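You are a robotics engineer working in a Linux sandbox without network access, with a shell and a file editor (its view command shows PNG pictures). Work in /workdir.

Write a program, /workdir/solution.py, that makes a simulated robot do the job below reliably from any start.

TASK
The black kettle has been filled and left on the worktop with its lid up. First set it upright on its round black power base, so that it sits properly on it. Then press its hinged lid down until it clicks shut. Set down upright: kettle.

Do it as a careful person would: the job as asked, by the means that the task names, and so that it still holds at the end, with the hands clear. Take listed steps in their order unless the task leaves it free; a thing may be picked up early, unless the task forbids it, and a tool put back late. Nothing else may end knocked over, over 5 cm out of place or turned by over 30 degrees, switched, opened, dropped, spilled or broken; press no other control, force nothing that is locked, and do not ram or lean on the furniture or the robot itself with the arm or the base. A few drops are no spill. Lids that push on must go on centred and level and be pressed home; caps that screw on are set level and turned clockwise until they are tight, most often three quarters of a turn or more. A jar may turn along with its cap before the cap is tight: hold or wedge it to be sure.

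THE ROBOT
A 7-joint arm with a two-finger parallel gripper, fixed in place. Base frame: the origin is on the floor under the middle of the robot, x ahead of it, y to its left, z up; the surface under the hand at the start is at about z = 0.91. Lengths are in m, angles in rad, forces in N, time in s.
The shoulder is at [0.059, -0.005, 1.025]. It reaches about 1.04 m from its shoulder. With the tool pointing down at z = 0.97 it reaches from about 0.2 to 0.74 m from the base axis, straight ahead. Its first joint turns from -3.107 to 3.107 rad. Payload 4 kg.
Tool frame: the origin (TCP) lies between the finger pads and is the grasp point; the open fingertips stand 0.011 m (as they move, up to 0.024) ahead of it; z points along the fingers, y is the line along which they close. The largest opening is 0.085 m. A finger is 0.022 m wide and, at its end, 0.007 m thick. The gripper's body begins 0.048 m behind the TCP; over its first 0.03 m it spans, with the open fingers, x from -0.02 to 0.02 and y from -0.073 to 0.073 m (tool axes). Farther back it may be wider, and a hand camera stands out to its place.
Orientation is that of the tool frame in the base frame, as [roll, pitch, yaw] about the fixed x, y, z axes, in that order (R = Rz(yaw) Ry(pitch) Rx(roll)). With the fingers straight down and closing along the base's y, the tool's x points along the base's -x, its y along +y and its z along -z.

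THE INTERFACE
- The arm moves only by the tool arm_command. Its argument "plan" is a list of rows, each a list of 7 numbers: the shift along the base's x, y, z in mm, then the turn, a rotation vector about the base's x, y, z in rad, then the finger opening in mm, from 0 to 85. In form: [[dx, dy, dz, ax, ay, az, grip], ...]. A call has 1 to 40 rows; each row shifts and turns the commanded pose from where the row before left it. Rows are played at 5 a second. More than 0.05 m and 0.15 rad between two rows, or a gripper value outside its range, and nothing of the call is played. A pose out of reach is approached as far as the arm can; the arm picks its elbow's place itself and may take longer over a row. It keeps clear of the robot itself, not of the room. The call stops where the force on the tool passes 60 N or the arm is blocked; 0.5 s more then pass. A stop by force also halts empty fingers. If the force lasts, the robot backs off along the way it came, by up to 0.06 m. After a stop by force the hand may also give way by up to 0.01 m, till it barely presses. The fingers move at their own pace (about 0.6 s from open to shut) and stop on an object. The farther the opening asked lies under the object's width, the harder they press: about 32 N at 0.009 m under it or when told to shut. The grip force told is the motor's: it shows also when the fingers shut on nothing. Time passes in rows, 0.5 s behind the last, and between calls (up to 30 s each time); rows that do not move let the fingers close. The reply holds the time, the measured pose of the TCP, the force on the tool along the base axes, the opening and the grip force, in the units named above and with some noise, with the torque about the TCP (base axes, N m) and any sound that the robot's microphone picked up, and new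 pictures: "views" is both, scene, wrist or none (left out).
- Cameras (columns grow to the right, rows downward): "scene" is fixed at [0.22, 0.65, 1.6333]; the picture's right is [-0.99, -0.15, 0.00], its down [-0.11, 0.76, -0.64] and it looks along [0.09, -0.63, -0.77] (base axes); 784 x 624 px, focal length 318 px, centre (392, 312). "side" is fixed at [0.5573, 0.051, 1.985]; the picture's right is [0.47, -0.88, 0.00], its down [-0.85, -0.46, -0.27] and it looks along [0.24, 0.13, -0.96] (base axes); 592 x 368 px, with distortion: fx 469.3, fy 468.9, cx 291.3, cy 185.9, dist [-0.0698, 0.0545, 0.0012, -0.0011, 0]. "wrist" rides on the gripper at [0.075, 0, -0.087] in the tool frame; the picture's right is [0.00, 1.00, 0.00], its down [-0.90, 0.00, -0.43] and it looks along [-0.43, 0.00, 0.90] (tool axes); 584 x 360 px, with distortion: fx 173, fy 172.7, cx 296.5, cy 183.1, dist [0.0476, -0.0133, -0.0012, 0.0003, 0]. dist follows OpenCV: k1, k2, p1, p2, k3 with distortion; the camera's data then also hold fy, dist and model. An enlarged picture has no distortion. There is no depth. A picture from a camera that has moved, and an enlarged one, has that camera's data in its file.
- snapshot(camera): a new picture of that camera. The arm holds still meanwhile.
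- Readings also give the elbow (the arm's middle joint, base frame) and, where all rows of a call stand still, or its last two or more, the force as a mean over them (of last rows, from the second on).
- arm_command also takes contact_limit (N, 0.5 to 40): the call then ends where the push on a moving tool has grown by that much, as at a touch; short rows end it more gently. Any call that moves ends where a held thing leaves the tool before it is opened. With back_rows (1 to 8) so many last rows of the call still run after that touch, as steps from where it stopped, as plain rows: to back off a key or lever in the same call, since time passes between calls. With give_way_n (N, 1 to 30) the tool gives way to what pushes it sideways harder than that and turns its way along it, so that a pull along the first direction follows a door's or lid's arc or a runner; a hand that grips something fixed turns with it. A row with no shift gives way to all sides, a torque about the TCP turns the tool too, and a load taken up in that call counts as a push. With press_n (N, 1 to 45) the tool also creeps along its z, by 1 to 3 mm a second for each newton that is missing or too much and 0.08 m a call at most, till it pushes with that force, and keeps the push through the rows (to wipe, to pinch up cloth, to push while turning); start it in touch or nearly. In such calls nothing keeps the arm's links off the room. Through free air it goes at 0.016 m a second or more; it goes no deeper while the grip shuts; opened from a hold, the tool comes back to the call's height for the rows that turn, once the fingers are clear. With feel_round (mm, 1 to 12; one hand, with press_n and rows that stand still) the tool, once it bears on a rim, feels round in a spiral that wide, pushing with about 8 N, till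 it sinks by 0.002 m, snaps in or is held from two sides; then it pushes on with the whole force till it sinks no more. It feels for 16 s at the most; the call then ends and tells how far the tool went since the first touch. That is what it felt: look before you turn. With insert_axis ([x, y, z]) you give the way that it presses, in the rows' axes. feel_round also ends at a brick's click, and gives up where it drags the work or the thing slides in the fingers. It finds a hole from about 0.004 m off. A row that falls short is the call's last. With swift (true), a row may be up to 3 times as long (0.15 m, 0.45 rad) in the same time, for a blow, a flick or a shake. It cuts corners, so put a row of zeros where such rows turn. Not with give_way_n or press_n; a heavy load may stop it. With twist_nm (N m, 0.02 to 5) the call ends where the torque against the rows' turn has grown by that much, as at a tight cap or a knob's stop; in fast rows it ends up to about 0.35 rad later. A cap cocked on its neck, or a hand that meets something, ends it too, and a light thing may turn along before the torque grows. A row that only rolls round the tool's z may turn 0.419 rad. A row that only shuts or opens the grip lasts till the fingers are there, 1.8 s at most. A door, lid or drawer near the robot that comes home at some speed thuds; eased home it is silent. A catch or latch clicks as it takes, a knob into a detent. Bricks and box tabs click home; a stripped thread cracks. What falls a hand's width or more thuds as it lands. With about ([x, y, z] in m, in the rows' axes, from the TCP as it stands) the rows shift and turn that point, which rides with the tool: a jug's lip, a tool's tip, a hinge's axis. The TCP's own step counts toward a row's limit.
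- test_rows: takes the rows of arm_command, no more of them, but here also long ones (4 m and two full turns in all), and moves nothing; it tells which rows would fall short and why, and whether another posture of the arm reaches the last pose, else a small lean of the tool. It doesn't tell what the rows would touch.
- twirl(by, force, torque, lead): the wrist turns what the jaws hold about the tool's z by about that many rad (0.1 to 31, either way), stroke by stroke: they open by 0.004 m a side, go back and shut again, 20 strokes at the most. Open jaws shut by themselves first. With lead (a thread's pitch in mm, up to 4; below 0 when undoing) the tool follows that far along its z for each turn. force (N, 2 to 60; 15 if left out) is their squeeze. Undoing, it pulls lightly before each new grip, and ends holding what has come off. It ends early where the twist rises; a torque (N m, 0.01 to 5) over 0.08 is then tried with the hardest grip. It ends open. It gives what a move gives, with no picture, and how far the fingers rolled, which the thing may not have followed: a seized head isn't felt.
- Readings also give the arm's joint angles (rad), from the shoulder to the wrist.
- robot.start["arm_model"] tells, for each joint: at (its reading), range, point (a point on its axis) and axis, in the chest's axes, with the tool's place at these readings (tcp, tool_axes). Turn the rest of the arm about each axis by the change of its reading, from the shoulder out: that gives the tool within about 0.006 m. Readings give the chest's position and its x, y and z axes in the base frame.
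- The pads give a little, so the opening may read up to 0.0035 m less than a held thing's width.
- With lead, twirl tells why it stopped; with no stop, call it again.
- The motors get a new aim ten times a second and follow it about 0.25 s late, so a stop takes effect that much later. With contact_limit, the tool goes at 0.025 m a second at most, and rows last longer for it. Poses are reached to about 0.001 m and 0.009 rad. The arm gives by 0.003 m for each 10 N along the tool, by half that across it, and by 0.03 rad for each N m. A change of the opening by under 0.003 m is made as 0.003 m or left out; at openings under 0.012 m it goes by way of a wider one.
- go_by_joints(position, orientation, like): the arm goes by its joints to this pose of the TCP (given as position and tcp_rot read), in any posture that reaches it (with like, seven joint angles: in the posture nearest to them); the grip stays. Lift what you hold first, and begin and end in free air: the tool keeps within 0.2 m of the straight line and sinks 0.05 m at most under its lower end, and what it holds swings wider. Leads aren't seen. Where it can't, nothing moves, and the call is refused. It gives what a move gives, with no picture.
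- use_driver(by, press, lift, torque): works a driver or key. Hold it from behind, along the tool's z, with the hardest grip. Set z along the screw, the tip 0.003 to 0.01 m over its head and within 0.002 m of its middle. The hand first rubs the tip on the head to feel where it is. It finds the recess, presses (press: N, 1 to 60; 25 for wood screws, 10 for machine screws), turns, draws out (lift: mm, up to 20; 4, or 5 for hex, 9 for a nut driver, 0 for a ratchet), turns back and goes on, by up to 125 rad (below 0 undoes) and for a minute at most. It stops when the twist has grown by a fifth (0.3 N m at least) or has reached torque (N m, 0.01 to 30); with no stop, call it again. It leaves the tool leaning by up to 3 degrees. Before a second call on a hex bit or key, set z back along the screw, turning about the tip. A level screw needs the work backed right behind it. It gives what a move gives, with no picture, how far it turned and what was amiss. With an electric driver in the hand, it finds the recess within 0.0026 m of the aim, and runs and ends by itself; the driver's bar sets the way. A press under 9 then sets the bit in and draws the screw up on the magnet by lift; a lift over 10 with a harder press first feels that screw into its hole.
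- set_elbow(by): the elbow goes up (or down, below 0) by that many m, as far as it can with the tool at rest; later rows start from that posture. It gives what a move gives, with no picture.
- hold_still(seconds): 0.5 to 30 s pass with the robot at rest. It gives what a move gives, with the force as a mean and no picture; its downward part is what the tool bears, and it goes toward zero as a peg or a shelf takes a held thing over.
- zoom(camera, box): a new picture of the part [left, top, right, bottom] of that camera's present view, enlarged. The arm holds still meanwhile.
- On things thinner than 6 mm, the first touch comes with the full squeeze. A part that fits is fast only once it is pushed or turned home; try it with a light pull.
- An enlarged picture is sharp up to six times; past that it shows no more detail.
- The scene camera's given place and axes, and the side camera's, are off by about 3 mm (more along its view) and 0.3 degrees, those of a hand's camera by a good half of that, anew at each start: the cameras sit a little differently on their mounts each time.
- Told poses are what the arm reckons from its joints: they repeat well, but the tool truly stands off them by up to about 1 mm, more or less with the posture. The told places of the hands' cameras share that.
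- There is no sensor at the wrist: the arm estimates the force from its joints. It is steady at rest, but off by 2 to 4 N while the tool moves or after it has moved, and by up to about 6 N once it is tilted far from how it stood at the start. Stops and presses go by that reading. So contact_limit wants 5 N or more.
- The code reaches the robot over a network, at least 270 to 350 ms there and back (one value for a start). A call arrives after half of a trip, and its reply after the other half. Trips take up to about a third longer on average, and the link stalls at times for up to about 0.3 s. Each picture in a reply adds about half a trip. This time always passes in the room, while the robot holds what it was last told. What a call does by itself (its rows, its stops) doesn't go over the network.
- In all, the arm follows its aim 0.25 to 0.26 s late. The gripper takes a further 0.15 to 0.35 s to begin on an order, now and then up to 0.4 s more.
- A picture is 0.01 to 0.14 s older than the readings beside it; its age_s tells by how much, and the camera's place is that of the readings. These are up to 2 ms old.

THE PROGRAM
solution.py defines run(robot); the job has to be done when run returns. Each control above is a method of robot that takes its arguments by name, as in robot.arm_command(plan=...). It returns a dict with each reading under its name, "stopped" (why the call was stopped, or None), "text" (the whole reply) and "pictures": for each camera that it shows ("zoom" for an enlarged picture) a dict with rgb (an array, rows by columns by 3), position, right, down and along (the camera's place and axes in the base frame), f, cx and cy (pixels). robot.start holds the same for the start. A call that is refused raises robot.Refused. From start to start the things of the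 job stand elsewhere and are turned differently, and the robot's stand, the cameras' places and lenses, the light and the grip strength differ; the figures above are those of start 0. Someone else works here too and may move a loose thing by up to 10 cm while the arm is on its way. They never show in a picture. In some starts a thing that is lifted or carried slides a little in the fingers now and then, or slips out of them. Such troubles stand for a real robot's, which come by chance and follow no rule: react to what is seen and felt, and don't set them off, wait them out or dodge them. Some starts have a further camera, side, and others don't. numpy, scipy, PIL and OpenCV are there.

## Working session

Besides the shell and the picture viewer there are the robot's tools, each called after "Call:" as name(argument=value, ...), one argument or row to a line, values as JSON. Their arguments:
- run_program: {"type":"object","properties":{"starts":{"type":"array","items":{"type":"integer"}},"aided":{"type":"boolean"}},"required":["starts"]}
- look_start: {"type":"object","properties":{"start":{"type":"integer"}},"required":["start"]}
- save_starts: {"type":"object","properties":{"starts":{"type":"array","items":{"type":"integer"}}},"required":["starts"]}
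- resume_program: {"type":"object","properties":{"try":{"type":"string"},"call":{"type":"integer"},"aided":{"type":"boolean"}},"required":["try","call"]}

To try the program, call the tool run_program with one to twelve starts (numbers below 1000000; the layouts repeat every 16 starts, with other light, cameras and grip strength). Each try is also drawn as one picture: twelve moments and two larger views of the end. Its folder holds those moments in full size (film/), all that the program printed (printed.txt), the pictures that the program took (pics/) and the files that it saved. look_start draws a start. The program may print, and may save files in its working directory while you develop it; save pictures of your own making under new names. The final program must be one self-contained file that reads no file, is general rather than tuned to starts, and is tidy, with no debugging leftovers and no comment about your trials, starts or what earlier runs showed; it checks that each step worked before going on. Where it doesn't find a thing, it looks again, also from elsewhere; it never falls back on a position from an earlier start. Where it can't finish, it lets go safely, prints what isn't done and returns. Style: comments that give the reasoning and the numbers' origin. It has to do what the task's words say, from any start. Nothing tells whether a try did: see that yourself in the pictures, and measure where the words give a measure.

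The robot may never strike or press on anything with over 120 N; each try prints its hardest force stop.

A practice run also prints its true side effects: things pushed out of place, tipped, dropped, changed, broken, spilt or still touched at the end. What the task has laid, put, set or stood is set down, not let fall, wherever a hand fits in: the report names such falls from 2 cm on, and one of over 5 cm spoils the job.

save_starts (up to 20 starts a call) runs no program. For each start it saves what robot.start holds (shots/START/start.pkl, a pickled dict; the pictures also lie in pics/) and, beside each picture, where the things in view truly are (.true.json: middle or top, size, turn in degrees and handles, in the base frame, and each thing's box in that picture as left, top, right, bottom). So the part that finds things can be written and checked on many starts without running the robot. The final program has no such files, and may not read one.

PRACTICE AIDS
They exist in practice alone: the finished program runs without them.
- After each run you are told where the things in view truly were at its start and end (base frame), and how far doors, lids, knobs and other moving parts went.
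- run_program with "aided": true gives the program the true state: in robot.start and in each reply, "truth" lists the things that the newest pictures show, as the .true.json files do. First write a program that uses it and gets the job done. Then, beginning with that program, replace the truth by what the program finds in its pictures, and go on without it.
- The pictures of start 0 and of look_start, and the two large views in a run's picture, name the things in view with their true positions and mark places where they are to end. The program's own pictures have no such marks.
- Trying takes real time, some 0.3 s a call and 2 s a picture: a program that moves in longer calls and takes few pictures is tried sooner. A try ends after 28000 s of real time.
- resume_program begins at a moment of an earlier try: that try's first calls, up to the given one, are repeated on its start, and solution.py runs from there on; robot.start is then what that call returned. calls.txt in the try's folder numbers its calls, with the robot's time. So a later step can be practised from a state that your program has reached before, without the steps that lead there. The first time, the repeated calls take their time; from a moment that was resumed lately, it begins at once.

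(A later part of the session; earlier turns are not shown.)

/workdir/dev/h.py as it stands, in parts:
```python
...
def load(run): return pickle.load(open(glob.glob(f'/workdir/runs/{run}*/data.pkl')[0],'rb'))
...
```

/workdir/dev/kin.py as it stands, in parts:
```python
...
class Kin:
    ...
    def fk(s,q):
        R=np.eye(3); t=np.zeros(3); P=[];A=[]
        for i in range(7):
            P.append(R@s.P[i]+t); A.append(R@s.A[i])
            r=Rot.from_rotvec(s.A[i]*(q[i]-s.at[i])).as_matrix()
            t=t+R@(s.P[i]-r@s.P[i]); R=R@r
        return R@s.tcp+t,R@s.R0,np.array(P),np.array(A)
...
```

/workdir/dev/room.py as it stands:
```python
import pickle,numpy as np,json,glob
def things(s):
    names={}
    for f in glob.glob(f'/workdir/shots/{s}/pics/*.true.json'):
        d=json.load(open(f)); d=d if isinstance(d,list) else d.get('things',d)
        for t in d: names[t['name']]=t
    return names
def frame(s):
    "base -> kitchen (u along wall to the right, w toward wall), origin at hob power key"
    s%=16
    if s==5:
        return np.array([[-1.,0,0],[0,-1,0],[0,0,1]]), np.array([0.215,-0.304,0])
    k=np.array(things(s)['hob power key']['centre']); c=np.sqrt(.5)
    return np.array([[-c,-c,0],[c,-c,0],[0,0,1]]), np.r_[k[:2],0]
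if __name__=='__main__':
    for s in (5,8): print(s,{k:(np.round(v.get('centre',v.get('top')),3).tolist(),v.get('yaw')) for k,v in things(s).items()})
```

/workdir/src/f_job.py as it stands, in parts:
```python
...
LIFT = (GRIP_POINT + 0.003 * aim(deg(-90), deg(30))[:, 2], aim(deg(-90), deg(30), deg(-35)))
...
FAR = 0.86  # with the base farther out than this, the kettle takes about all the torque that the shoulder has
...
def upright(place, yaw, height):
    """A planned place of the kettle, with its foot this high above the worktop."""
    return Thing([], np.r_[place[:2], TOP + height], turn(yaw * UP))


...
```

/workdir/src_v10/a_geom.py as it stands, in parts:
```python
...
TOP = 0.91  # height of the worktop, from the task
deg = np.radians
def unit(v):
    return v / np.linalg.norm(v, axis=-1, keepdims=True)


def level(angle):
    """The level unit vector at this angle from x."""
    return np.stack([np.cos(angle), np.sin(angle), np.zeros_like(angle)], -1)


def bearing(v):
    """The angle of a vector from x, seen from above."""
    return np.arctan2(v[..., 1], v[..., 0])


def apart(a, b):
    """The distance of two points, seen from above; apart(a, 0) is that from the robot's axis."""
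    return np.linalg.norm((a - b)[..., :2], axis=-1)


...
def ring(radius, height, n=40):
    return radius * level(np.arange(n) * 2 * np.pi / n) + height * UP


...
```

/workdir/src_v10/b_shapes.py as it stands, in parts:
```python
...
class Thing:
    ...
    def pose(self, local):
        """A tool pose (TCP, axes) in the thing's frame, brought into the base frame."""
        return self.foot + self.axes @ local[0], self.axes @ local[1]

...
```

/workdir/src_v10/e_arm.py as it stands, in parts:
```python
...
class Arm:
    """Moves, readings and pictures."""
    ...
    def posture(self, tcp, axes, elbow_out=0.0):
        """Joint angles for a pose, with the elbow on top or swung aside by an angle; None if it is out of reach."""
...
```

```bash
cd /workdir && for r in 065_start311 065_start310 065_start308 064_start13 064_start125; do echo "== $r"; grep -E " hold | elbow " runs/$r/log.txt | sed -E 's/ +/ /g; s/\[ /[/g; s/^ ?([0-9.]+) hold.*T k-b(\[[^]]*\]).* (q\[.*)/\1 \2 \3/; s/ tcp.*//; s/^ elbow (-?[0-9.]+) \[[^]]*\]/   elbow \1/' | head -34; done
```

```text
== 065_start311
99.4 [-228 228 0] q[-1. 1.1 -1.4 1.7 0. 0.8 2. ]
104.9 [-225 235 33] q[-1. 1. -1.4 1.7 0. 0.9 1.9]
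   elbow 0.047 [-1. 1. -1.4 1.7 0. 0.9 1.9] dz 0.001
112.9 [-192 198 38] q[-1. 0.8 -1.4 1.8 -0.1 0.4 1.7]
118.9 [-159 163 37] q[-0.8 0.6 -1.1 1.9 -0.2 -0. 1.5]
   elbow -0.043 [-0.9 0.8 -1.4 1.9 -1.4 -0.3 2.8] dz -0.05
128.2 [-136 136 39] q[-0.7 0.8 -1.4 1.8 -1.2 -0.6 2.4]
132.7 [-117 105 38] q[-0.8 0.9 -1.3 1.8 -1.2 -0.5 2.5]
137.6 [-96 72 38] q[-0.8 0.9 -1.3 1.7 -1.3 -0.4 2.7]
142.0 [-89 37 32] q[-0.8 0.9 -1.3 1.6 -1.5 -0.4 2.8]
146.6 [-65 8 38] q[-0.9 1. -1.4 1.6 -1.5 -0.4 3. ]
   elbow 0.038 [-0.9 1. -1.4 1.6 -1.5 -0.4 3. ] dz 0.0
151.7 [-56 7 39] q[-0.9 1. -1.4 1.6 -1.5 -0.4 3. ]
   elbow 0.039 [-0.9 1. -1.4 1.6 -1.5 -0.4 3. ] dz 0.006
156.4 [-50 5 39] q[-0.8 1. -1.3 1.5 -1.5 -0.4 3. ]
   elbow 0.029 [-0.8 1. -1.3 1.5 -1.5 -0.3 3. ] dz 0.008
162.4 [-31 0 30] q[-0.8 1. -1.3 1.5 -1.5 -0.3 3. ]
165.1 [-29 -1 30] q[-0.8 1. -1.3 1.5 -1.5 -0.3 3.1]
   elbow 0.022 [-0.8 1. -1.2 1.5 -1.6 -0.3 3.1] dz 0.008
169.5 [-26 -2 29] q[-0.8 1. -1.3 1.5 -1.5 -0.4 3.1]
236.4 [-11 9 20] q[2.4 -0.9 2.2 1.3 -0. 0.4 1.4]
   elbow -0.028 [2.3 -1. 2. 1.3 0.4 0.4 1.1] dz -0.027
243.1 [1 -4 36] q[2.3 -1. 2. 1.4 0.4 0.3 1.2]
246.4 [-2 -2 26] q[2.3 -1. 2. 1.3 0.4 0.4 1.2]
== 065_start310
110.7 [-174 416 0] q[-0.5 1.1 -1.2 1.4 -0. 0.8 2. ]
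116.0 [-170 416 41] q[-0.6 1. -1.3 1.4 -0. 0.9 1.9]
   elbow 0.022 [-0.6 1. -1.3 1.4 -0. 0.9 1.9] dz 0.001
122.3 [-177 364 14] q[-0.7 1. -1.3 1.6 -0.1 0.6 1.8]
125.7 [-176 359 38] q[-0.7 1. -1.3 1.6 -0.1 0.6 1.9]
   elbow 0.02 [-0.7 1. -1.3 1.6 -0.1 0.6 1.9] dz 0.0
132.4 [-174 299 38] q[-0.8 0.9 -1.3 1.8 -0.2 0.3 1.8]
137.0 [-175 240 38] q[-0.9 0.8 -1.3 1.9 -0.2 0. 1.7]
142.3 [-175 182 36] q[-0.9 0.7 -1.3 2. -0.3 -0.2 1.6]
   elbow -0.027 [-0.9 0.8 -1.4 2. -0.8 -0.2 2.2] dz -0.027
149.1 [-177 123 38] q[-0.9 0.8 -1.4 2. -0.8 -0.5 2.1]
153.2 [-176 83 37] q[-0.9 0.8 -1.4 2. -0.8 -0.6 2.1]
157.4 [-146 60 37] q[-0.9 0.8 -1.3 1.9 -0.8 -0.5 2.1]
161.4 [-116 36 36] q[-0.9 0.8 -1.2 1.8 -0.9 -0.4 2.2]
166.2 [-87 9 38] q[-0.8 0.8 -1.1 1.7 -0.9 -0.3 2.2]
   elbow -0.025 [-0.9 0.9 -1.3 1.7 -1. -0.4 2.4] dz -0.027
171.6 [-60 -13 37] q[-0.8 0.9 -1.2 1.6 -1. -0.3 2.4]
176.1 [-30 -11 36] q[-0.8 0.9 -1.1 1.5 -1.2 -0.3 2.6]
180.8 [0 -3 38] q[-0.7 1. -1.1 1.4 -1.1 -0.3 2.5]
== 065_start308
53.5 [-189 319 2] q[-0.8 1.1 -1.3 1.6 -0. 0.9 2. ]
58.9 [-186 325 44] q[-0.8 1. -1.3 1.5 -0.1 0.9 2. ]
   elbow 0.024 [-0.8 1. -1.3 1.5 -0.1 0.9 2. ] dz 0.001
65.3 [-178 268 41] q[-0.9 0.9 -1.3 1.7 -0.1 0.7 1.9]
70.0 [-171 212 40] q[-1. 0.8 -1.3 1.8 -0.2 0.4 1.8]
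74.5 [-156 168 23] q[-1. 0.7 -1.2 1.9 -0.3 0.2 1.6]
77.8 [-168 156 46] q[-1. 0.7 -1.3 1.9 -0.3 0.1 1.7]
82.8 [-169 110 40] q[-0.9 0.7 -1.2 2. -0.4 -0.2 1.6]
   elbow -0.036 [-1. 0.8 -1.4 2. -0.9 -0.4 2.2] dz -0.044
89.5 [-147 80 41] q[-1. 0.9 -1.4 2. -0.8 -0.3 2.2]
93.7 [-119 53 39] q[-1. 0.9 -1.3 1.8 -0.9 -0.1 2.3]
97.7 [-92 25 41] q[-1. 0.9 -1.2 1.7 -0.9 0.1 2.3]
102.4 [-66 0 41] q[-0.9 0.8 -1. 1.6 -0.8 0.3 2.3]
   elbow -0.032 [-1. 0.9 -1.2 1.6 -0.3 0.2 1.8] dz -0.03
110.3 [-34 1 37] q[-0.9 1. -1.1 1.5 -0.3 0.2 1.8]
114.1 [-5 0 43] q[-0.8 1. -1.1 1.4 -0.3 0.3 1.8]
== 064_start13
56.1 [-180 308 0] q[-1. 1. -1.3 1.8 0. 0.5 1.8]
60.6 [-176 314 38] q[-1. 1. -1.4 1.7 0. 0.6 1.8]
   elbow 0.029 [-1. 1. -1.4 1.7 -0. 0.6 1.8] dz 0.001
66.9 [-161 263 39] q[-1. 0.8 -1.3 1.8 -0.1 0.4 1.7]
71.5 [-146 212 39] q[-0.9 0.7 -1.2 1.8 -0.1 0.1 1.5]
   elbow -0.025 [-1. 0.8 -1.4 1.8 0.8 0.2 0.6] dz -0.033
79.5 [-129 161 40] q[-0.8 0.6 -0.9 1.8 0.7 -0. 0.4]
   elbow -0.062 [-0.8 0.6 -0.9 1.8 0.7 -0. 0.4] dz 0.0
88.8 [-117 148 29] q[-0.8 0.6 -0.9 1.8 0.7 -0. 0.5]
   elbow -0.061 [-0.8 0.6 -0.9 1.8 0.7 -0. 0.5] dz 0.0
97.8 [-112 131 30] q[-0.8 0.7 -0.9 1.8 0.8 0. 0.5]
   elbow -0.055 [-0.9 0.9 -1.3 1.8 1.7 0.3 -0.3] dz -0.065
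104.4 [-90 122 31] q[-0.9 1. -1.3 1.7 1.4 0.3 0.1]
107.7 [-78 109 31] q[-0.9 1. -1.4 1.6 1.4 0.3 0.2]
   elbow 0.035 [-0.9 1. -1.3 1.6 1.2 0.3 0.3] dz 0.019
112.9 [-65 97 30] q[-0.9 1. -1.4 1.6 1.2 0.3 0.4]
   elbow 0.037 [-0.9 1. -1.3 1.6 1. 0.3 0.5] dz 0.02
118.1 [-37 92 29] q[-0.9 1. -1.3 1.5 1. 0.3 0.6]
   elbow 0.033 [-0.9 1. -1.2 1.5 0.8 0.3 0.8] dz 0.021
123.6 [-35 73 30] q[-0.8 0.9 -1.1 1.5 0.8 0.2 0.7]
127.7 [-24 59 32] q[-0.8 0.9 -1.1 1.4 0.8 0.3 0.7]
131.0 [-16 47 30] q[-0.8 1. -1.1 1.4 0.8 0.3 0.7]
134.1 [-5 37 29] q[-0.8 1. -1.2 1.3 0.8 0.4 0.8]
137.2 [5 27 30] q[-0.8 1. -1.2 1.3 0.8 0.4 0.8]
140.7 [7 22 29] q[-0.8 1. -1. 1.3 0.8 0.3 0.6]
144.4 [10 17 30] q[-0.6 0.8 -0.8 1.3 0.8 0.2 0.4]
   elbow -0.047 [-0.7 1. -1.2 1.3 1.4 0.4 -0. ] dz -0.056
151.1 [13 9 31] q[-0.6 0.9 -1. 1.3 1.5 0.5 -0.3]
155.2 [19 7 24] q[-0.5 0.9 -0.9 1.2 1.6 0.6 -0.5]
158.1 [17 9 24] q[-0.5 0.9 -0.9 1.2 1.6 0.6 -0.5]
   elbow -0.025 [-0.6 1. -1.1 1.2 1.7 0.8 -0.5] dz -0.027
163.8 [-5 16 26] q[-0.6 1. -1.1 1.3 1.7 0.7 -0.5]
166.6 [-6 14 26] q[-0.6 1. -1.1 1.3 1.7 0.7 -0.6]
== 064_start125
58.0 [-178 307 2] q[-1. 1. -1.3 1.8 0. 0.5 1.8]
63.3 [-176 318 25] q[-1. 1. -1.4 1.7 0. 0.6 1.8]
   elbow 0.031 [-1. 1. -1.4 1.7 0. 0.6 1.8] dz 0.0
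70.7 [-151 259 23] q[-1. 0.9 -1.3 1.8 -0. 0.4 1.7]
74.0 [-157 251 35] q[-1.1 0.9 -1.4 1.8 -0. 0.3 1.7]
   elbow 0.024 [-1. 0.9 -1.4 1.8 -0. 0.3 1.7] dz 0.0
81.0 [-148 204 36] q[-1. 0.9 -1.3 1.9 -0.1 -0. 1.6]
85.2 [-129 170 33] q[-1. 0.9 -1.3 1.9 -0.1 -0.1 1.6]
88.6 [-120 153 26] q[-1. 0.9 -1.3 1.9 -0.1 -0.1 1.6]
92.0 [-115 136 26] q[-1. 1. -1.3 1.8 -0.1 -0.1 1.6]
95.5 [-111 119 26] q[-1. 1. -1.3 1.7 -0. 0.1 1.7]
   elbow 0.026 [-1. 1. -1.2 1.7 -0.9 0.1 2.5] dz 0.018
102.1 [-81 114 25] q[-1. 1. -1.1 1.6 -0.9 0.3 2.5]
105.5 [-65 104 30] q[-1. 1. -1.1 1.6 -0.9 0.4 2.5]
109.7 [-53 87 31] q[-1. 0.9 -1. 1.5 -0.9 0.4 2.5]
   elbow -0.024 [-1. 0.9 -1. 1.5 -0.9 0.4 2.5] dz -0.001
115.2 [-43 72 31] q[-0.9 0.9 -1. 1.5 -0.9 0.4 2.4]
   elbow -0.035 [-0.9 0.9 -1. 1.5 -0.9 0.3 2.4] dz -0.002
121.7 [-35 55 30] q[-0.9 0.9 -0.9 1.5 -0.9 0.3 2.3]
   elbow -0.04 [-1. 1. -1.1 1.5 -0.2 0.2 1.8] dz -0.036
127.4 [-23 44 30] q[-0.9 1. -1.1 1.4 -0.2 0.3 1.8]
130.8 [-11 31 30] q[-0.9 1. -1.1 1.3 -0.2 0.3 1.8]
134.2 [-2 31 31] q[-0.9 1. -1.1 1.2 -0.2 0.4 1.8]
137.9 [4 27 31] q[-0.9 1. -1.1 1.3 -0.2 0.2 1.8]
141.6 [8 18 26] q[-0.8 1. -1. 1.3 -0.3 0.1 1.7]
   elbow -0.022 [-0.9 1. -1.1 1.3 0.7 0.1 0.8] dz -0.025
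148.2 [9 13 26] q[-0.7 0.9 -0.9 1.4 0.7 0. 0.6]
   elbow -0.038 [-0.8 1. -1. 1.4 1.3 0.1 0.1] dz -0.021
155.8 [8 0 32] q[-0.7 1. -1.1 1.3 2.1 0.4 -0.7]
159.3 [4 2 30] q[-0.7 1. -1.1 1.3 1.9 0.4 -0.6]
```

```bash
cd /workdir && python3 - <<'E'
import pickle,glob
s=pickle.load(open(sorted(glob.glob('/workdir/shots/*/start.pkl'))[0],'rb')); print(s['arm_model']['range'])
E
grep -n "elbow" runs/065_start311/calls.txt | head -5; cat dev/sim.py | head -60
```

```text
[[-3.05433, 3.05433], [-2.19911, 2.19911], [-3.05433, 3.05433], [0.03491, 2.53073], [-3.05433, 3.05433], [-2.04204, 2.04204], [-3.05433, 3.05433]]
47:47 108.2 s set_elbow
54:54 124.3 s set_elbow
70:70 149.3 s set_elbow
74:74 154.3 s set_elbow
78:78 159.1 s set_elbow
"""offline kinematic run of the job's motions; reports least clearances"""
import sys,pickle,types,glob; sys.path.insert(0,'/workdir/dev')
import numpy as np
from kin import Kin
import room
src=''.join(open(f).read() for f in sorted(glob.glob('/workdir/src/[a-f]_*.py')))
exec(src)
from scipy.spatial import ConvexHull,cKDTree
def dense(p,s):
    H=ConvexHull(p,qhull_options='QJ'); out=[]
    for a,b,c in p[H.simplices]:
        n=int(max(np.linalg.norm(a-b),np.linalg.norm(a-c),np.linalg.norm(b-c))/s)+1
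        i,j=np.mgrid[:n+1,:n+1]; m=i+j<=n; out.append(a+np.outer(i[m]/n,b-a)+np.outer(j[m]/n,c-a))
    out=np.vstack(out); return out[np.unique(np.round(out/s*1.2),axis=0,return_index=True)[1]]
KT={l:cKDTree(np.vstack([dense(p,0.005) for p in kettle_parts(l)])) for l in (LID_UP,0.0)}
HP={}
def hp(g):
    g=round(g/10)*10
    if g not in HP: HP[g]=np.vstack([dense(p,0.015) for p in hand_parts(g/1000)])
    return HP[g]
BOX=dict(cupb=([-0.78,0.265,1.425],[-0.165,0.6,2.2]),hood=([-0.17,0.125,1.535],[0.45,0.6,1.8]),cupb2=([0.44,0.265,1.425],[1.2,0.6,2.2]),wall=([-2,0.585,0],[2,1,3]),
 toaster=([-0.61,0.30,0.9],[-0.45,0.54,1.10]),roll=([0.44,0.15,0.9],[0.6,0.32,1.21]),mugs=([-0.85,0.28,0.9],[-0.66,0.46,1.22]),top=([-2,-0.03,0.5],[2,0.6,0.915]))
import os; VERBOSE=os.environ.get('V')
class Refused(Exception): pass
class Fake:
    Refused=Refused
    def __init__(s,layout):
        s.start=pickle.load(open(f'/workdir/shots/{layout}/start.pkl','rb')); s.k=Kin(s.start['arm_model'],np.array(s.start['chest position'])); s.q=np.array(s.start['joint angles']); s.g=85; s.F=room.frame(layout)
        s.worst={}; s.tag=''; s.job=None; s.swings=0; s.short=0
    def reply(s):
        p,R,P,A=s.k.fk(s.q)
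        return {'position':p,'tcp_rot':Rotation.from_matrix(R).as_euler('xyz'),'joint angles':s.q.copy(),'force':[0,0,0],'text':'heard click' if s.job.presses else '','stopped':None,'finger_gap':0.023 if s.g==15 else 0.044 if s.g==39 else s.g/1000,'grip_force':20,'elbow':P[3],'time':0}
    def check(s,kind):
        p,R,P,A=s.k.fk(s.q); h=hp(s.g)@R.T+p
        c=np.vstack([np.linspace(P[1],P[3],8),np.linspace(P[3],P[5],8),np.linspace(P[5],P[6],4)]); rad=np.r_[np.zeros(len(h)),[0.05]*20]
        pts=np.vstack([h,c]); K=(pts-s.F[1])@s.F[0].T
        fn=[f for f in names() if f in('survey','find_kettle','find_base','get_ready','withdraw','place','swivel','shut_lid','draw_in','rise','carry','approach','put_down')]
        tag='/'.join(fn[::-1])+':'+kind
        def note(n,d):
            if d<s.worst.get(n,(9,))[0]: s.worst[n]=(d,tag)
        for n,(lo,hi) in BOX.items():
            e=np.maximum(np.array(lo)-K,K-np.array(hi)); d=np.linalg.norm(np.maximum(e,0),axis=1)+np.minimum(e.max(1),0)
            note(n,(d-rad).min())
        for n,(c,rr,top) in dict(stew=((-0.011,0.381),0.085,1.025),stewknob=((-0.011,0.381),0.02,1.056),stewear=((-0.105,0.381),0.03,1.01),sauce=((0.095,0.197),0.079,1.015),sauceknob=((0.095,0.197),0.02,1.046)).items():
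            e=np.c_[np.linalg.norm(K[:,:2]-c,axis=1)-rr,K[:,2]-top]; note(n,(np.linalg.norm(np.maximum(e,0),axis=1)+np.minimum(e.max(1),0)-rad).min())
        if fn[0] in('survey','find_kettle','find_base','get_ready','draw_in','rise'):
            k=s.true; note('kettle',(KT[s.lid].query((pts-k.foot)@k.axes,distance_upper_bound=0.2)[0]-rad).min())
        if fn[0] not in('draw_in','survey'): note('limit',(np.minimum(s.q-s.k.lim[:,0],s.k.lim[:,1]-s.q)).min()/4)
    def solve(s,p,R,q,drift=0.0,n=8):
        for it in range(n):
            pp,RR,J=s.k.jac(q); e=np.r_[p-pp,Rotation.from_matrix(R@RR.T).as_rotvec()]
            _,_,P,A=s.k.fk(q)
            if it and np.abs(e).max()<3e-4: break
            Jp=J.T@np.linalg.inv(J@J.T+1e-4*np.eye(6)); lim=np.maximum(np.abs(q)-s.k.lim[:,1]+0.15,0)*np.sign(q)
            dq=Jp@e+(np.eye(7)-Jp@J)@(drift*np.r_[np.cross(A[:3],P[3]-P[:3])[:,2],0,0,0,0]-lim)*(it==0); q=q+dq*min(1,0.3/np.abs(dq).max())
        return q,np.abs(e).max()
    def arm_command(s,plan,**kw):
        p,R,_,_=s.k.fk(s.q)
        for i,r in enumerate(plan):
            if kw.get('contact_limit') in (9,6) and i>len(plan)*(0.15 if kw['contact_limit']==9 else 0.5): break
```

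```bash
cd /workdir/dev && sed -n 60,140p sim.py; cat > w3.py <<'E'
from h import *
np.set_printoptions(precision=2,suppress=True,linewidth=200)
class R:
    class Refused(Exception): pass
for s in range(16):
    r=R(); r.start=pickle.load(open(f'/workdir/shots/{s}/start.pkl','rb')); arm=Arm(r)
    T={}
    for f in glob.glob(f'/workdir/shots/{s}/**/*.true.json',recursive=True):
        j=json.load(open(f)); 
        for t in (j if isinstance(j,list) else j.get('things') or j.get('truth')): T.setdefault(t['name'],{}).update(t)
    if 'kettle base' not in T or 'kettle' not in T: print(s,'no truth',list(T)[:3]); continue
    k=T['kettle']; a=deg(k['yaw']); c=np.array(k['centre'])-0.0315*level(a); K=upright(c,a,0)
    B=np.r_[(T['kettle base'].get('top') or T['kettle base']['centre'])[:2],TOP]
    print(s,'base %.3f'%apart(B,0),'cam',np.array(r.start['pictures']['scene']['position']),'yaw-out %.0f'%np.degrees((K.yaw-bearing(K.foot))%(2*np.pi)))
    if apart(B,0)>FAR:
        for e in (0,-20,-35,-55): print('   pick',e,arm.posture(*K.pose(LIFT),deg(e)))
        for y in (100,130): print('   goal',y,arm.posture(*upright(B,bearing(B)+deg(y),0.03).pose(LIFT),deg(-55)),arm.posture(*upright(B,bearing(B)+deg(y),0.03).pose(LIFT),0))
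E
python3 w3.py
```

```text
            if kw.get('contact_limit') in (9,6) and i>len(plan)*(0.15 if kw['contact_limit']==9 else 0.5): break
            p=p+np.array(r[:3])/1000; R=turn(r[3:6])@R; s.g=r[6]
            if not any(r[:6]): continue
            s.q,e=s.solve(p,R,s.q,0.6); s.short=max(s.short,e); s.check('rows')
        return s.reply()
    def go_by_joints(s,position,orientation,like):
        q1,e=s.solve(np.array(position),Rotation.from_euler('xyz',orientation).as_matrix(),np.array(like),n=60); s.swings+=1
        if VERBOSE: sys.stdout.write('%s %s %s %s\n'%([f for f in names() if f in('survey','find_kettle','find_base','get_ready')],s.q.round(1),q1.round(1),np.round(position,2)))
        for q in np.linspace(s.q,q1,int(np.abs(q1-s.q).max()/0.08)+2): s.q=q; s.check('swing')
        return s.reply()
def names():
    f=sys._getframe(); out=[]
    while f: out.append(f.f_code.co_name); f=f.f_back
    return out
class Top:
    def __init__(s,F): s.F=F
    def clearance(s,pts):
        K=((pts-s.F[1])@s.F[0].T)[...,:2]; out=np.minimum(0.585-K[...,1],K[...,1]+0.03); out=np.minimum(out,-0.13-K[...,0]+0*out)
        lo,hi=BOX['toaster']; e=np.maximum(np.array(lo[:2])-K,K-np.array(hi[:2]))
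        return np.minimum(out,np.linalg.norm(np.maximum(e,0),axis=-1)+np.minimum(e.max(-1),0))
def simulate(layout,dyaw=0.0,dk=(0,0),db=(0,0)):
    T=room.things(layout); r=Fake(layout); yaw=deg(T['kettle']['yaw'])
    foot=np.r_[T['kettle']['centre'][:2],TOP]-0.0315*level(yaw)+np.r_[dk,0]; b=T['kettle base']; B=np.r_[(b.get('top') or b['centre'])[:2],TOP]+np.r_[db,0]
    r.true=kettle_at(foot,yaw+dyaw,LID_UP,None); r.lid=LID_UP
    class J(Job):
        def __init__(s,robot): Job0.__init__(s,robot); r.job=s; s.arm.views=lambda *a: []
        def survey(s): s.overlook(0.75*level(deg(-10))+TOP*UP); s.kettle=r.true; s.base=Thing(base_parts(),B,np.eye(3))
        def find_kettle(s):
            r.lid=s.lid=0.0 if s.presses else LID_UP
            s.overlook(s.kettle.foot+0.13*UP); return True
        def find_base(s):
            s.overlook(s.base.foot,0.3*(apart(s.kettle.foot,B)<OVERLAP)); s.worktop=Top(r.F); return True
        def log(s,*a,**k): pass
        def check_hold(s): s.follow(); s.base_gone=False; return True
        def put_down(s):
            s.kettle.foot[2]=TOP+SEAT; Job0.put_down(s); s.kettle.foot[2]=TOP+SEAT
        def shut_lid(s):
            Job0.shut_lid(s); r.lid=0.0
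    out=[]; g=globals(); g['Job']=J; g['print']=lambda *a: out.append(' '.join(map(str,a)))
    try: run(r)
    finally: g['Job']=Job0; del g['print']
    bad={n:(round(d*1000),t) for n,(d,t) in r.worst.items() if d<(0.02 if n!='limit' else 0.0)}
    return '%2d %4.0f %s swings %d short %.3f %s'%(layout,np.degrees(dyaw),out[-1][:60] if out[-1][0]=='N' else '',r.swings,r.short,bad)
Job0=Job
def refit(k,v,b): k.support=1; return np.zeros((1,2))
def one(a):
    try: return simulate(*a)
    except Exception as e:
        import traceback; return traceback.format_exc()
if __name__=='__main__':
    from multiprocessing import Pool
    if sys.argv[1]=='all': A=[(l,) for l in range(16)]
    elif sys.argv[1]=='rand':
        g=np.random.default_rng(int(sys.argv[3]) if len(sys.argv)>3 else 0); A=[(i%16,g.uniform(-np.pi,np.pi),g.uniform(-.04,.04,2),g.uniform(-.02,.02,2)) for i in range(int(sys.argv[2]))]
    else: A=[(int(x),) for x in sys.argv[1:]]
    for l in Pool(2).imap(one,A): print(l,flush=True)
0 base 0.852 cam [0.22 0.65 1.63] yaw-out 119
1 base 0.820 cam [0.22 0.65 1.79] yaw-out 233
2 base 0.813 cam [0.22 0.65 1.63] yaw-out 102
3 base 0.809 cam [0.22 0.65 1.79] yaw-out 147
4 base 0.892 cam [0.22 0.65 1.79] yaw-out 163
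   pick 0 [-0.14  0.66  0.    1.58  2.05 -1.33 -0.32]
   pick -20 [ 0.18  0.71  0.53  1.58  1.83 -1.59 -0.22]
   pick -35 [ 0.36  0.81  0.86  1.58  1.68 -1.8  -0.18]
   pick -55 None
   goal 100 [ 0.52  1.01  1.19  1.34  1.25 -0.71 -1.32] [-0.02  0.72  0.    1.34 -0.8   0.05  1.43]
   goal 130 [ 0.24  1.01  1.19  1.34  1.15 -1.39 -0.85] [-0.29  0.72  0.    1.34  1.83 -0.73 -0.79]
5 base 0.918 cam [0.05 0.65 1.63] yaw-out 133
   pick 0 [-1.05  0.44  0.    2.    1.58 -0.87 -0.22]
   pick -20 [-0.55  0.53  0.69  2.    1.47 -1.2  -0.24]
   pick -35 [-0.34  0.67  1.05  2.    1.39 -1.44 -0.27]
   pick -55 [-0.22  0.9   1.39  2.    1.27 -1.76 -0.35]
   goal 100 [-0.51  1.06  1.13  1.13  1.31 -0.73 -1.4 ] [-0.96  0.82  0.    1.13 -0.65  0.18  1.32]
   goal 130 [-0.79  1.07  1.12  1.08  1.17 -1.37 -0.95] [-1.21  0.85  0.    1.08  1.96 -0.82 -0.95]
6 base 0.913 cam [0.05 0.5  1.63] yaw-out 250
   pick 0 None
   pick -20 None
   pick -35 None
   pick -55 None
   goal 100 [ 0.45  1.03  1.16  1.25  1.29 -0.69 -1.38] [-0.04  0.77  0.    1.25 -0.48  0.09  1.11]
   goal 130 [ 0.19  1.03  1.16  1.25  1.16 -1.36 -0.9 ] [-0.31  0.77  0.    1.25  1.88 -0.74 -0.86]
7 base 0.903 cam [0.22 0.65 1.79] yaw-out 184
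   pick 0 [-0.35  0.79  0.    1.31  2.3  -1.71 -0.23]
   pick -20 None
   pick -35 None
   pick -55 None
   goal 100 [ 0.49  1.02  1.18  1.29  1.28 -0.7  -1.36] [-0.02  0.75  0.    1.29 -0.56  0.07  1.19]
   goal 130 [ 0.22  1.02  1.18  1.29  1.15 -1.37 -0.88] [-0.29  0.75  0.    1.29  1.86 -0.73 -0.83]
8 base 0.864 cam [0.05 0.65 1.79] yaw-out 91
   pick 0 [ 0.52  0.68  0.    1.54 -1.11 -0.25  1.58]
   pick -20 [ 0.82  0.73  0.52  1.54  0.38 -0.1  -0.14]
   pick -35 [ 0.99  0.83  0.85  1.54  1.11 -0.25 -1.04]
   pick -55 [ 1.13  1.    1.22  1.54  1.18 -0.51 -1.35]
   goal 100 [ 0.6   0.98  1.23  1.45  1.2  -0.73 -1.24] [ 0.01  0.66  0.    1.45  0.93 -0.04 -0.3 ]
   goal 130 [ 0.31  0.98  1.23  1.45  1.15 -1.43 -0.79] [-0.28  0.66  0.    1.45  1.77 -0.72 -0.71]
9 base 0.861 cam [0.4  0.5  1.63] yaw-out 293
   pick 0 None
   pick -20 None
   pick -35 None
   pick -55 None
   goal 100 [ 0.53  0.98  1.23  1.45  1.19 -0.74 -1.23] [-0.06  0.66  0.    1.45  1.04 -0.04 -0.41]
   goal 130 [ 0.24  0.98  1.23  1.45  1.15 -1.44 -0.79] [-0.35  0.67  0.    1.45  1.77 -0.73 -0.71]
10 base 0.764 cam [0.4  0.5  1.79] yaw-out 270
11 base 0.829 cam [0.22 0.65 1.79] yaw-out 176
12 base 0.770 cam [0.22 0.5  1.63] yaw-out 289
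13 base 0.914 cam [0.05 0.65 1.63] yaw-out 150
   pick 0 [-0.25  0.56  0.    1.78  1.87 -1.11 -0.3 ]
   pick -20 [ 0.15  0.62  0.59  1.78  1.68 -1.41 -0.24]
   pick -35 [ 0.34  0.74  0.94  1.78  1.56 -1.64 -0.23]
   pick -55 None
   goal 100 [ 0.35  1.03  1.16  1.22  1.3  -0.7  -1.39] [-0.14  0.78  0.    1.22 -0.55  0.11  1.19]
   goal 130 [ 0.08  1.04  1.15  1.21  1.16 -1.37 -0.91] [-0.4   0.78  0.    1.21  1.9  -0.76 -0.88]
14 base 0.836 cam [0.22 0.5  1.79] yaw-out 96
15 base 0.823 cam [ 0.05 -0.5   1.63] yaw-out 20
```

```bash
cd /workdir/dev && cat > w4.py <<'E'
from h import *
from collections import Counter
class R:
    class Refused(Exception): pass
cams=Counter()
for f in glob.glob('/workdir/shots/*/start.pkl'):
    s=pickle.load(open(f,'rb')); cams[tuple(np.round(s['pictures']['scene']['position'],2))]+=1
print(cams)
r=R(); r.start=pickle.load(open('/workdir/shots/13/start.pkl','rb')); arm=Arm(r); K0=Kin(r.start['arm_model'],np.array(r.start['chest position']))
def hidden(eye,pts,J):
    h=np.zeros(len(pts),bool); c=np.vstack([np.linspace(a,b,12) for a,b in zip(J,J[1:])])
    d=unit(pts-eye); rel=c-eye; t=d@rel.T; dist=np.sqrt(np.maximum((rel**2).sum(1)-t**2,0))
    return (dist<0.065).any(1)
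for B in ([0.887,-0.221,TOP],[0.9,-0.153,TOP]):
  B=np.array(B); o=bearing(B)
  for cam in sorted(cams):
    eye=np.array(cam); out=[]
    for e in (55,0,-55):
        res=[]
        for off,y in ((0.21,135),(0.06,135),(0,110)):
            k=upright(B+off*level(o+deg(140)),o+deg(y),0.03); p=k.pose(LIFT); q=arm.posture(*p,deg(e))
            if q is None: res.append(' -/- '); continue
            P=K0.fk(q)[2]; J=[p[0]-0.05*p[1][:,2],P[5],P[3],P[1]]
            body=np.vstack([ring(0.078-0.09*z,z,16) for z in (0,0.05,0.1,0.15,0.196)])+k.foot
            res.append('%2.0f/%2.0f'%(100*hidden(eye,body,J).mean(),100*hidden(eye,ring(0.09,0.01)+B,J).mean()))
        out.append(' '.join(res))
    print(np.array(cam),' | '.join(out))
E
python3 w4.py
```

```text
Counter({(np.float64(0.22), np.float64(0.65), np.float64(1.79)): 7, (np.float64(0.05), np.float64(0.65), np.float64(1.63)): 7, (np.float64(0.4), np.float64(0.5), np.float64(1.79)): 5, (np.float64(0.22), np.float64(0.65), np.float64(1.63)): 5, (np.float64(0.05), np.float64(0.65), np.float64(1.79)): 3, (np.float64(0.05), np.float64(-0.5), np.float64(1.63)): 2, (np.float64(0.4), np.float64(0.65), np.float64(1.79)): 2, (np.float64(0.22), np.float64(0.5), np.float64(1.63)): 2, (np.float64(0.4), np.float64(0.5), np.float64(1.63)): 1, (np.float64(0.05), np.float64(0.5), np.float64(1.63)): 1, (np.float64(0.22), np.float64(0.5), np.float64(1.79)): 1})
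[ 0.05 -0.5   1.63]  2/ 0 20/ 0  0/ 0 |  2/ 0 21/ 0  0/ 0 |  4/ 0 25/15  0/ 0
[0.05 0.5  1.63] 59/70 51/88 68/48 | 59/70 52/88 65/48 | 59/70 51/90 68/75
[0.05 0.65 1.63] 46/72 46/48 68/40 | 46/72 45/50 66/40 | 46/72 45/50 62/40
[0.05 0.65 1.79] 44/45 45/75 61/55 | 44/45 45/75 61/55 | 44/45 45/75 60/55
[0.22 0.5  1.63] 41/42 45/75 65/55 | 41/42 45/75 64/55 | 41/42 45/75 62/57
[0.22 0.5  1.79] 34/10 39/62 59/75 | 34/10 39/62 57/78 | 34/10 39/62 57/78
[0.22 0.65 1.63] 39/45 39/57 62/45 | 39/45 39/57 62/45 | 39/45 38/57 62/45
[0.22 0.65 1.79] 32/25 36/57 57/60 | 32/25 36/57 57/62 | 32/25 36/57 57/62
[0.4  0.5  1.63] 29/ 0 35/55 60/62 | 29/ 2 35/55 60/62 | 29/ 5 35/55 60/62
[0.4  0.5  1.79] 24/ 0 29/45 50/90 | 24/ 0 29/45 50/90 | 24/ 0 29/45 50/90
[0.4  0.65 1.79] 24/ 0 29/45 56/57 | 24/ 0 29/45 56/57 | 24/ 0 29/45 55/57
[ 0.05 -0.5   1.63]  4/ 0 25/ 0  1/ 0 |  2/ 0 29/ 5  1/ 0 |  5/ 0 29/18  1/ 0
[0.05 0.5  1.63] 57/65 51/92 65/48 | 57/65 50/92 65/48 | 57/65 50/92 68/68
[0.05 0.65 1.63] 45/60 44/55 64/40 | 45/60 44/55 62/40 | 45/60 44/55 62/42
[0.05 0.65 1.79] 40/40 44/70 60/57 | 41/40 44/70 60/57 | 41/40 44/70 60/60
[0.22 0.5  1.63] 40/35 44/70 62/60 | 40/35 44/70 62/60 | 40/35 44/70 62/60
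[0.22 0.5  1.79] 30/ 0 36/57 57/80 | 30/ 0 36/57 57/80 | 31/ 0 36/57 57/80
[0.22 0.65 1.63] 36/35 39/57 64/45 | 38/35 39/57 65/45 | 38/35 39/57 62/48
[0.22 0.65 1.79] 30/12 35/55 60/62 | 30/12 35/55 59/62 | 30/12 35/55 59/62
[0.4  0.5  1.63] 26/ 0 32/52 57/65 | 26/ 0 32/52 57/68 | 26/ 0 32/52 57/68
[0.4  0.5  1.79] 22/ 0 26/42 49/100 | 22/ 0 26/42 49/100 | 22/ 0 26/42 49/100
[0.4  0.65 1.79] 22/ 0 29/42 50/60 | 22/ 0 29/42 50/60 | 22/ 0 29/42 50/60
```

```bash
cd /workdir && awk '/173.2 down/{f=1} f' runs/065_start311/log.txt | grep -E "swing|REFUSED|ready|base|kettle " | sed -E 's/ +/ /g; s/\[ /[/g; s/K \[.* (q\[.*)/\1/' | cut -c1-150 | head -24; sed -n 79,110p runs/065_start311/calls.txt | tr '\n' ';'
```

```text
 swing [-1.3 0.8 -2.1 1.6 -2. -0.9 3. ] [-0.7 0.3 -1. 1.7 -1. -0.2 1.5] far top 1.44 low 1.24
 swing [-0.7 0.3 -1. 1.7 -1. -0.2 1.5] [-0.3 -0.2 -0. 1.8 -0.1 0.4 0.1] far top 1.43 low 1.25
195.1 kettle K [874 -131 931] y118 ln[-2. -2.4] s0.45 B s0.60 k-b[-21 5 21] | eK[-1 2 2] ey-0.1 eB[2 -2] T k-b[-18 2 19] ln[-1.7 -2.4] by144 lid82 | F
 swing [-0.3 -0.2 -0. 1.8 -0.1 0.4 0.1] [0.1 -0.1 -0.1 1.6 0.4 0.9 -0.6] far top 1.44 low 1.24
 swing [0.1 -0.1 -0.1 1.6 0.4 0.9 -0.6] [0.6 0.2 -0. 1.3 1. 1.4 -1.4] far top 1.47 low 1.24
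204.0 base K [875 -132 929] y118 ln[-2.3 -2.3] s0.52 B s0.66 k-b[-20 5 19] | eK[0 1 -1] ey-0.2 eB[2 -2] T k-b[-18 2 19] ln[-1.7 -2.4] by144 lid82 | F[
224.1 ready q[2.1 -0.8 2.1 1.6 -0.2 0.3 1.3]
 swing [1.6 -0.6 1.4 1.5 0. 0.8 0.9] [-0.1 -0.1 0. 1.7 -0.1 0.4 0.1] far top 1.52 low 1.26
268.0 kettle K [890 -135 926] y118 ln[-0.5 -0. ] s0.47 B s0.61 k-b[-4 0 16] | eK[0 1 0] ey-0.4 eB[1 -1] T k-b[-3 -1 16] ln[-0.2 0. ] by144 lid82 | F[-
 swing [-0.1 -0.1 0. 1.7 -0.1 0.4 0.1] [-0. 0. -0.2 1.5 0.5 0.9 -0.6] far top 1.47 low 1.24
 swing [-0. 0. -0.2 1.5 0.5 0.9 -0.6] [0.6 0.2 -0. 1.3 1. 1.4 -1.4] far top 1.47 low 1.24
277.0 base K [890 -136 924] y118 ln[-0.6 -0. ] s0.51 B s0.64 k-b[-5 0 14] | eK[0 1 -2] ey-0.5 eB[2 -1] T k-b[-3 -1 16] ln[-0.2 0. ] by144 lid82 | F[-1
 swing [0.6 0.2 -0. 1.3 1. 1.4 -1.4] [0.3 -0. -0.3 1.6 0.5 0.6 -0.2] far top 1.46 low 1.24
 swing [0.3 -0. -0.3 1.6 0.5 0.6 -0.2] [-0.4 0.4 0. 1.3 -1. 0.4 0.9] far top 1.45 low 1.24
 swing [-0.4 0.4 0. 1.3 -1. 0.4 0.9] [-0.7 0.2 -0. 1.6 -1.3 1.1 1.6] far top 1.41 low 1.24
299.1 ready q[-0.6 0.4 -0.1 1.4 -1.3 1. 1.6]
 swing [-0.9 0.3 0. 1.3 -1.1 1.4 1.5] [-0.5 0. 0. 1.5 -0.6 0.9 0.8] far top 1.46 low 1.24
 swing [-0.5 0. 0. 1.5 -0.6 0.9 0.8] [-0.2 -0.1 -0. 1.7 -0.1 0.4 0.1] far top 1.46 low 1.25
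333.3 kettle K [890 -136 925] y117 ln[-0.4 -0.6] s0.41 B s0.64 k-b[-6 -1 15] | eK[0 0 -1] ey-1.5 eB[2 -1] T k-b[-3 -1 16] ln[-0.2 0. ] by144 lid-0 | F
 swing [-0.2 -0.1 -0. 1.7 -0.1 0.4 0.1] [0.1 -0.1 -0.2 1.6 0.5 0.9 -0.6] far top 1.44 low 1.24
 swing [0.1 -0.1 -0.2 1.6 0.5 0.9 -0.6] [0.6 0.2 -0. 1.3 1. 1.4 -1.4] far top 1.46 low 1.24
342.2 base K [890 -136 924] y117 ln[-1.2 -0.4] s0.45 B s0.64 k-b[-5 0 14] | eK[0 1 -2] ey-1.0 eB[2 -1] T k-b[-3 -1 16] ln[-0.2 0. ] by144 lid-0 | F[1 
79 162.4 s arm_command;80 162.7 s snapshot;81 163.3 s zoom;82 165.1 s arm_command;83 165.5 s snapshot;84 166.2 s zoom;85 167.9 s set_elbow;86 169.5 s arm_command;87 169.9 s snapshot;88 170.4 s zoom;89 173.2 s arm_command;90 176.0 s arm_command;91 178.9 s arm_command;92 181.7 s arm_command;93 184.7 s arm_command;94 190.1 s go_by_joints;95 195.1 s go_by_joints;96 195.5 s zoom;97 196.0 s zoom;98 200.8 s go_by_joints;99 204.0 s go_by_joints;100 204.4 s snapshot;101 204.9 s snapshot;102 205.6 s zoom;103 206.1 s zoom;104 211.8 s arm_command;105 224.1 s arm_command;106 224.5 s zoom;107 225.0 s zoom;108 226.6 s arm_command;109 229.6 s arm_command;110 232.1 s arm_command;
```

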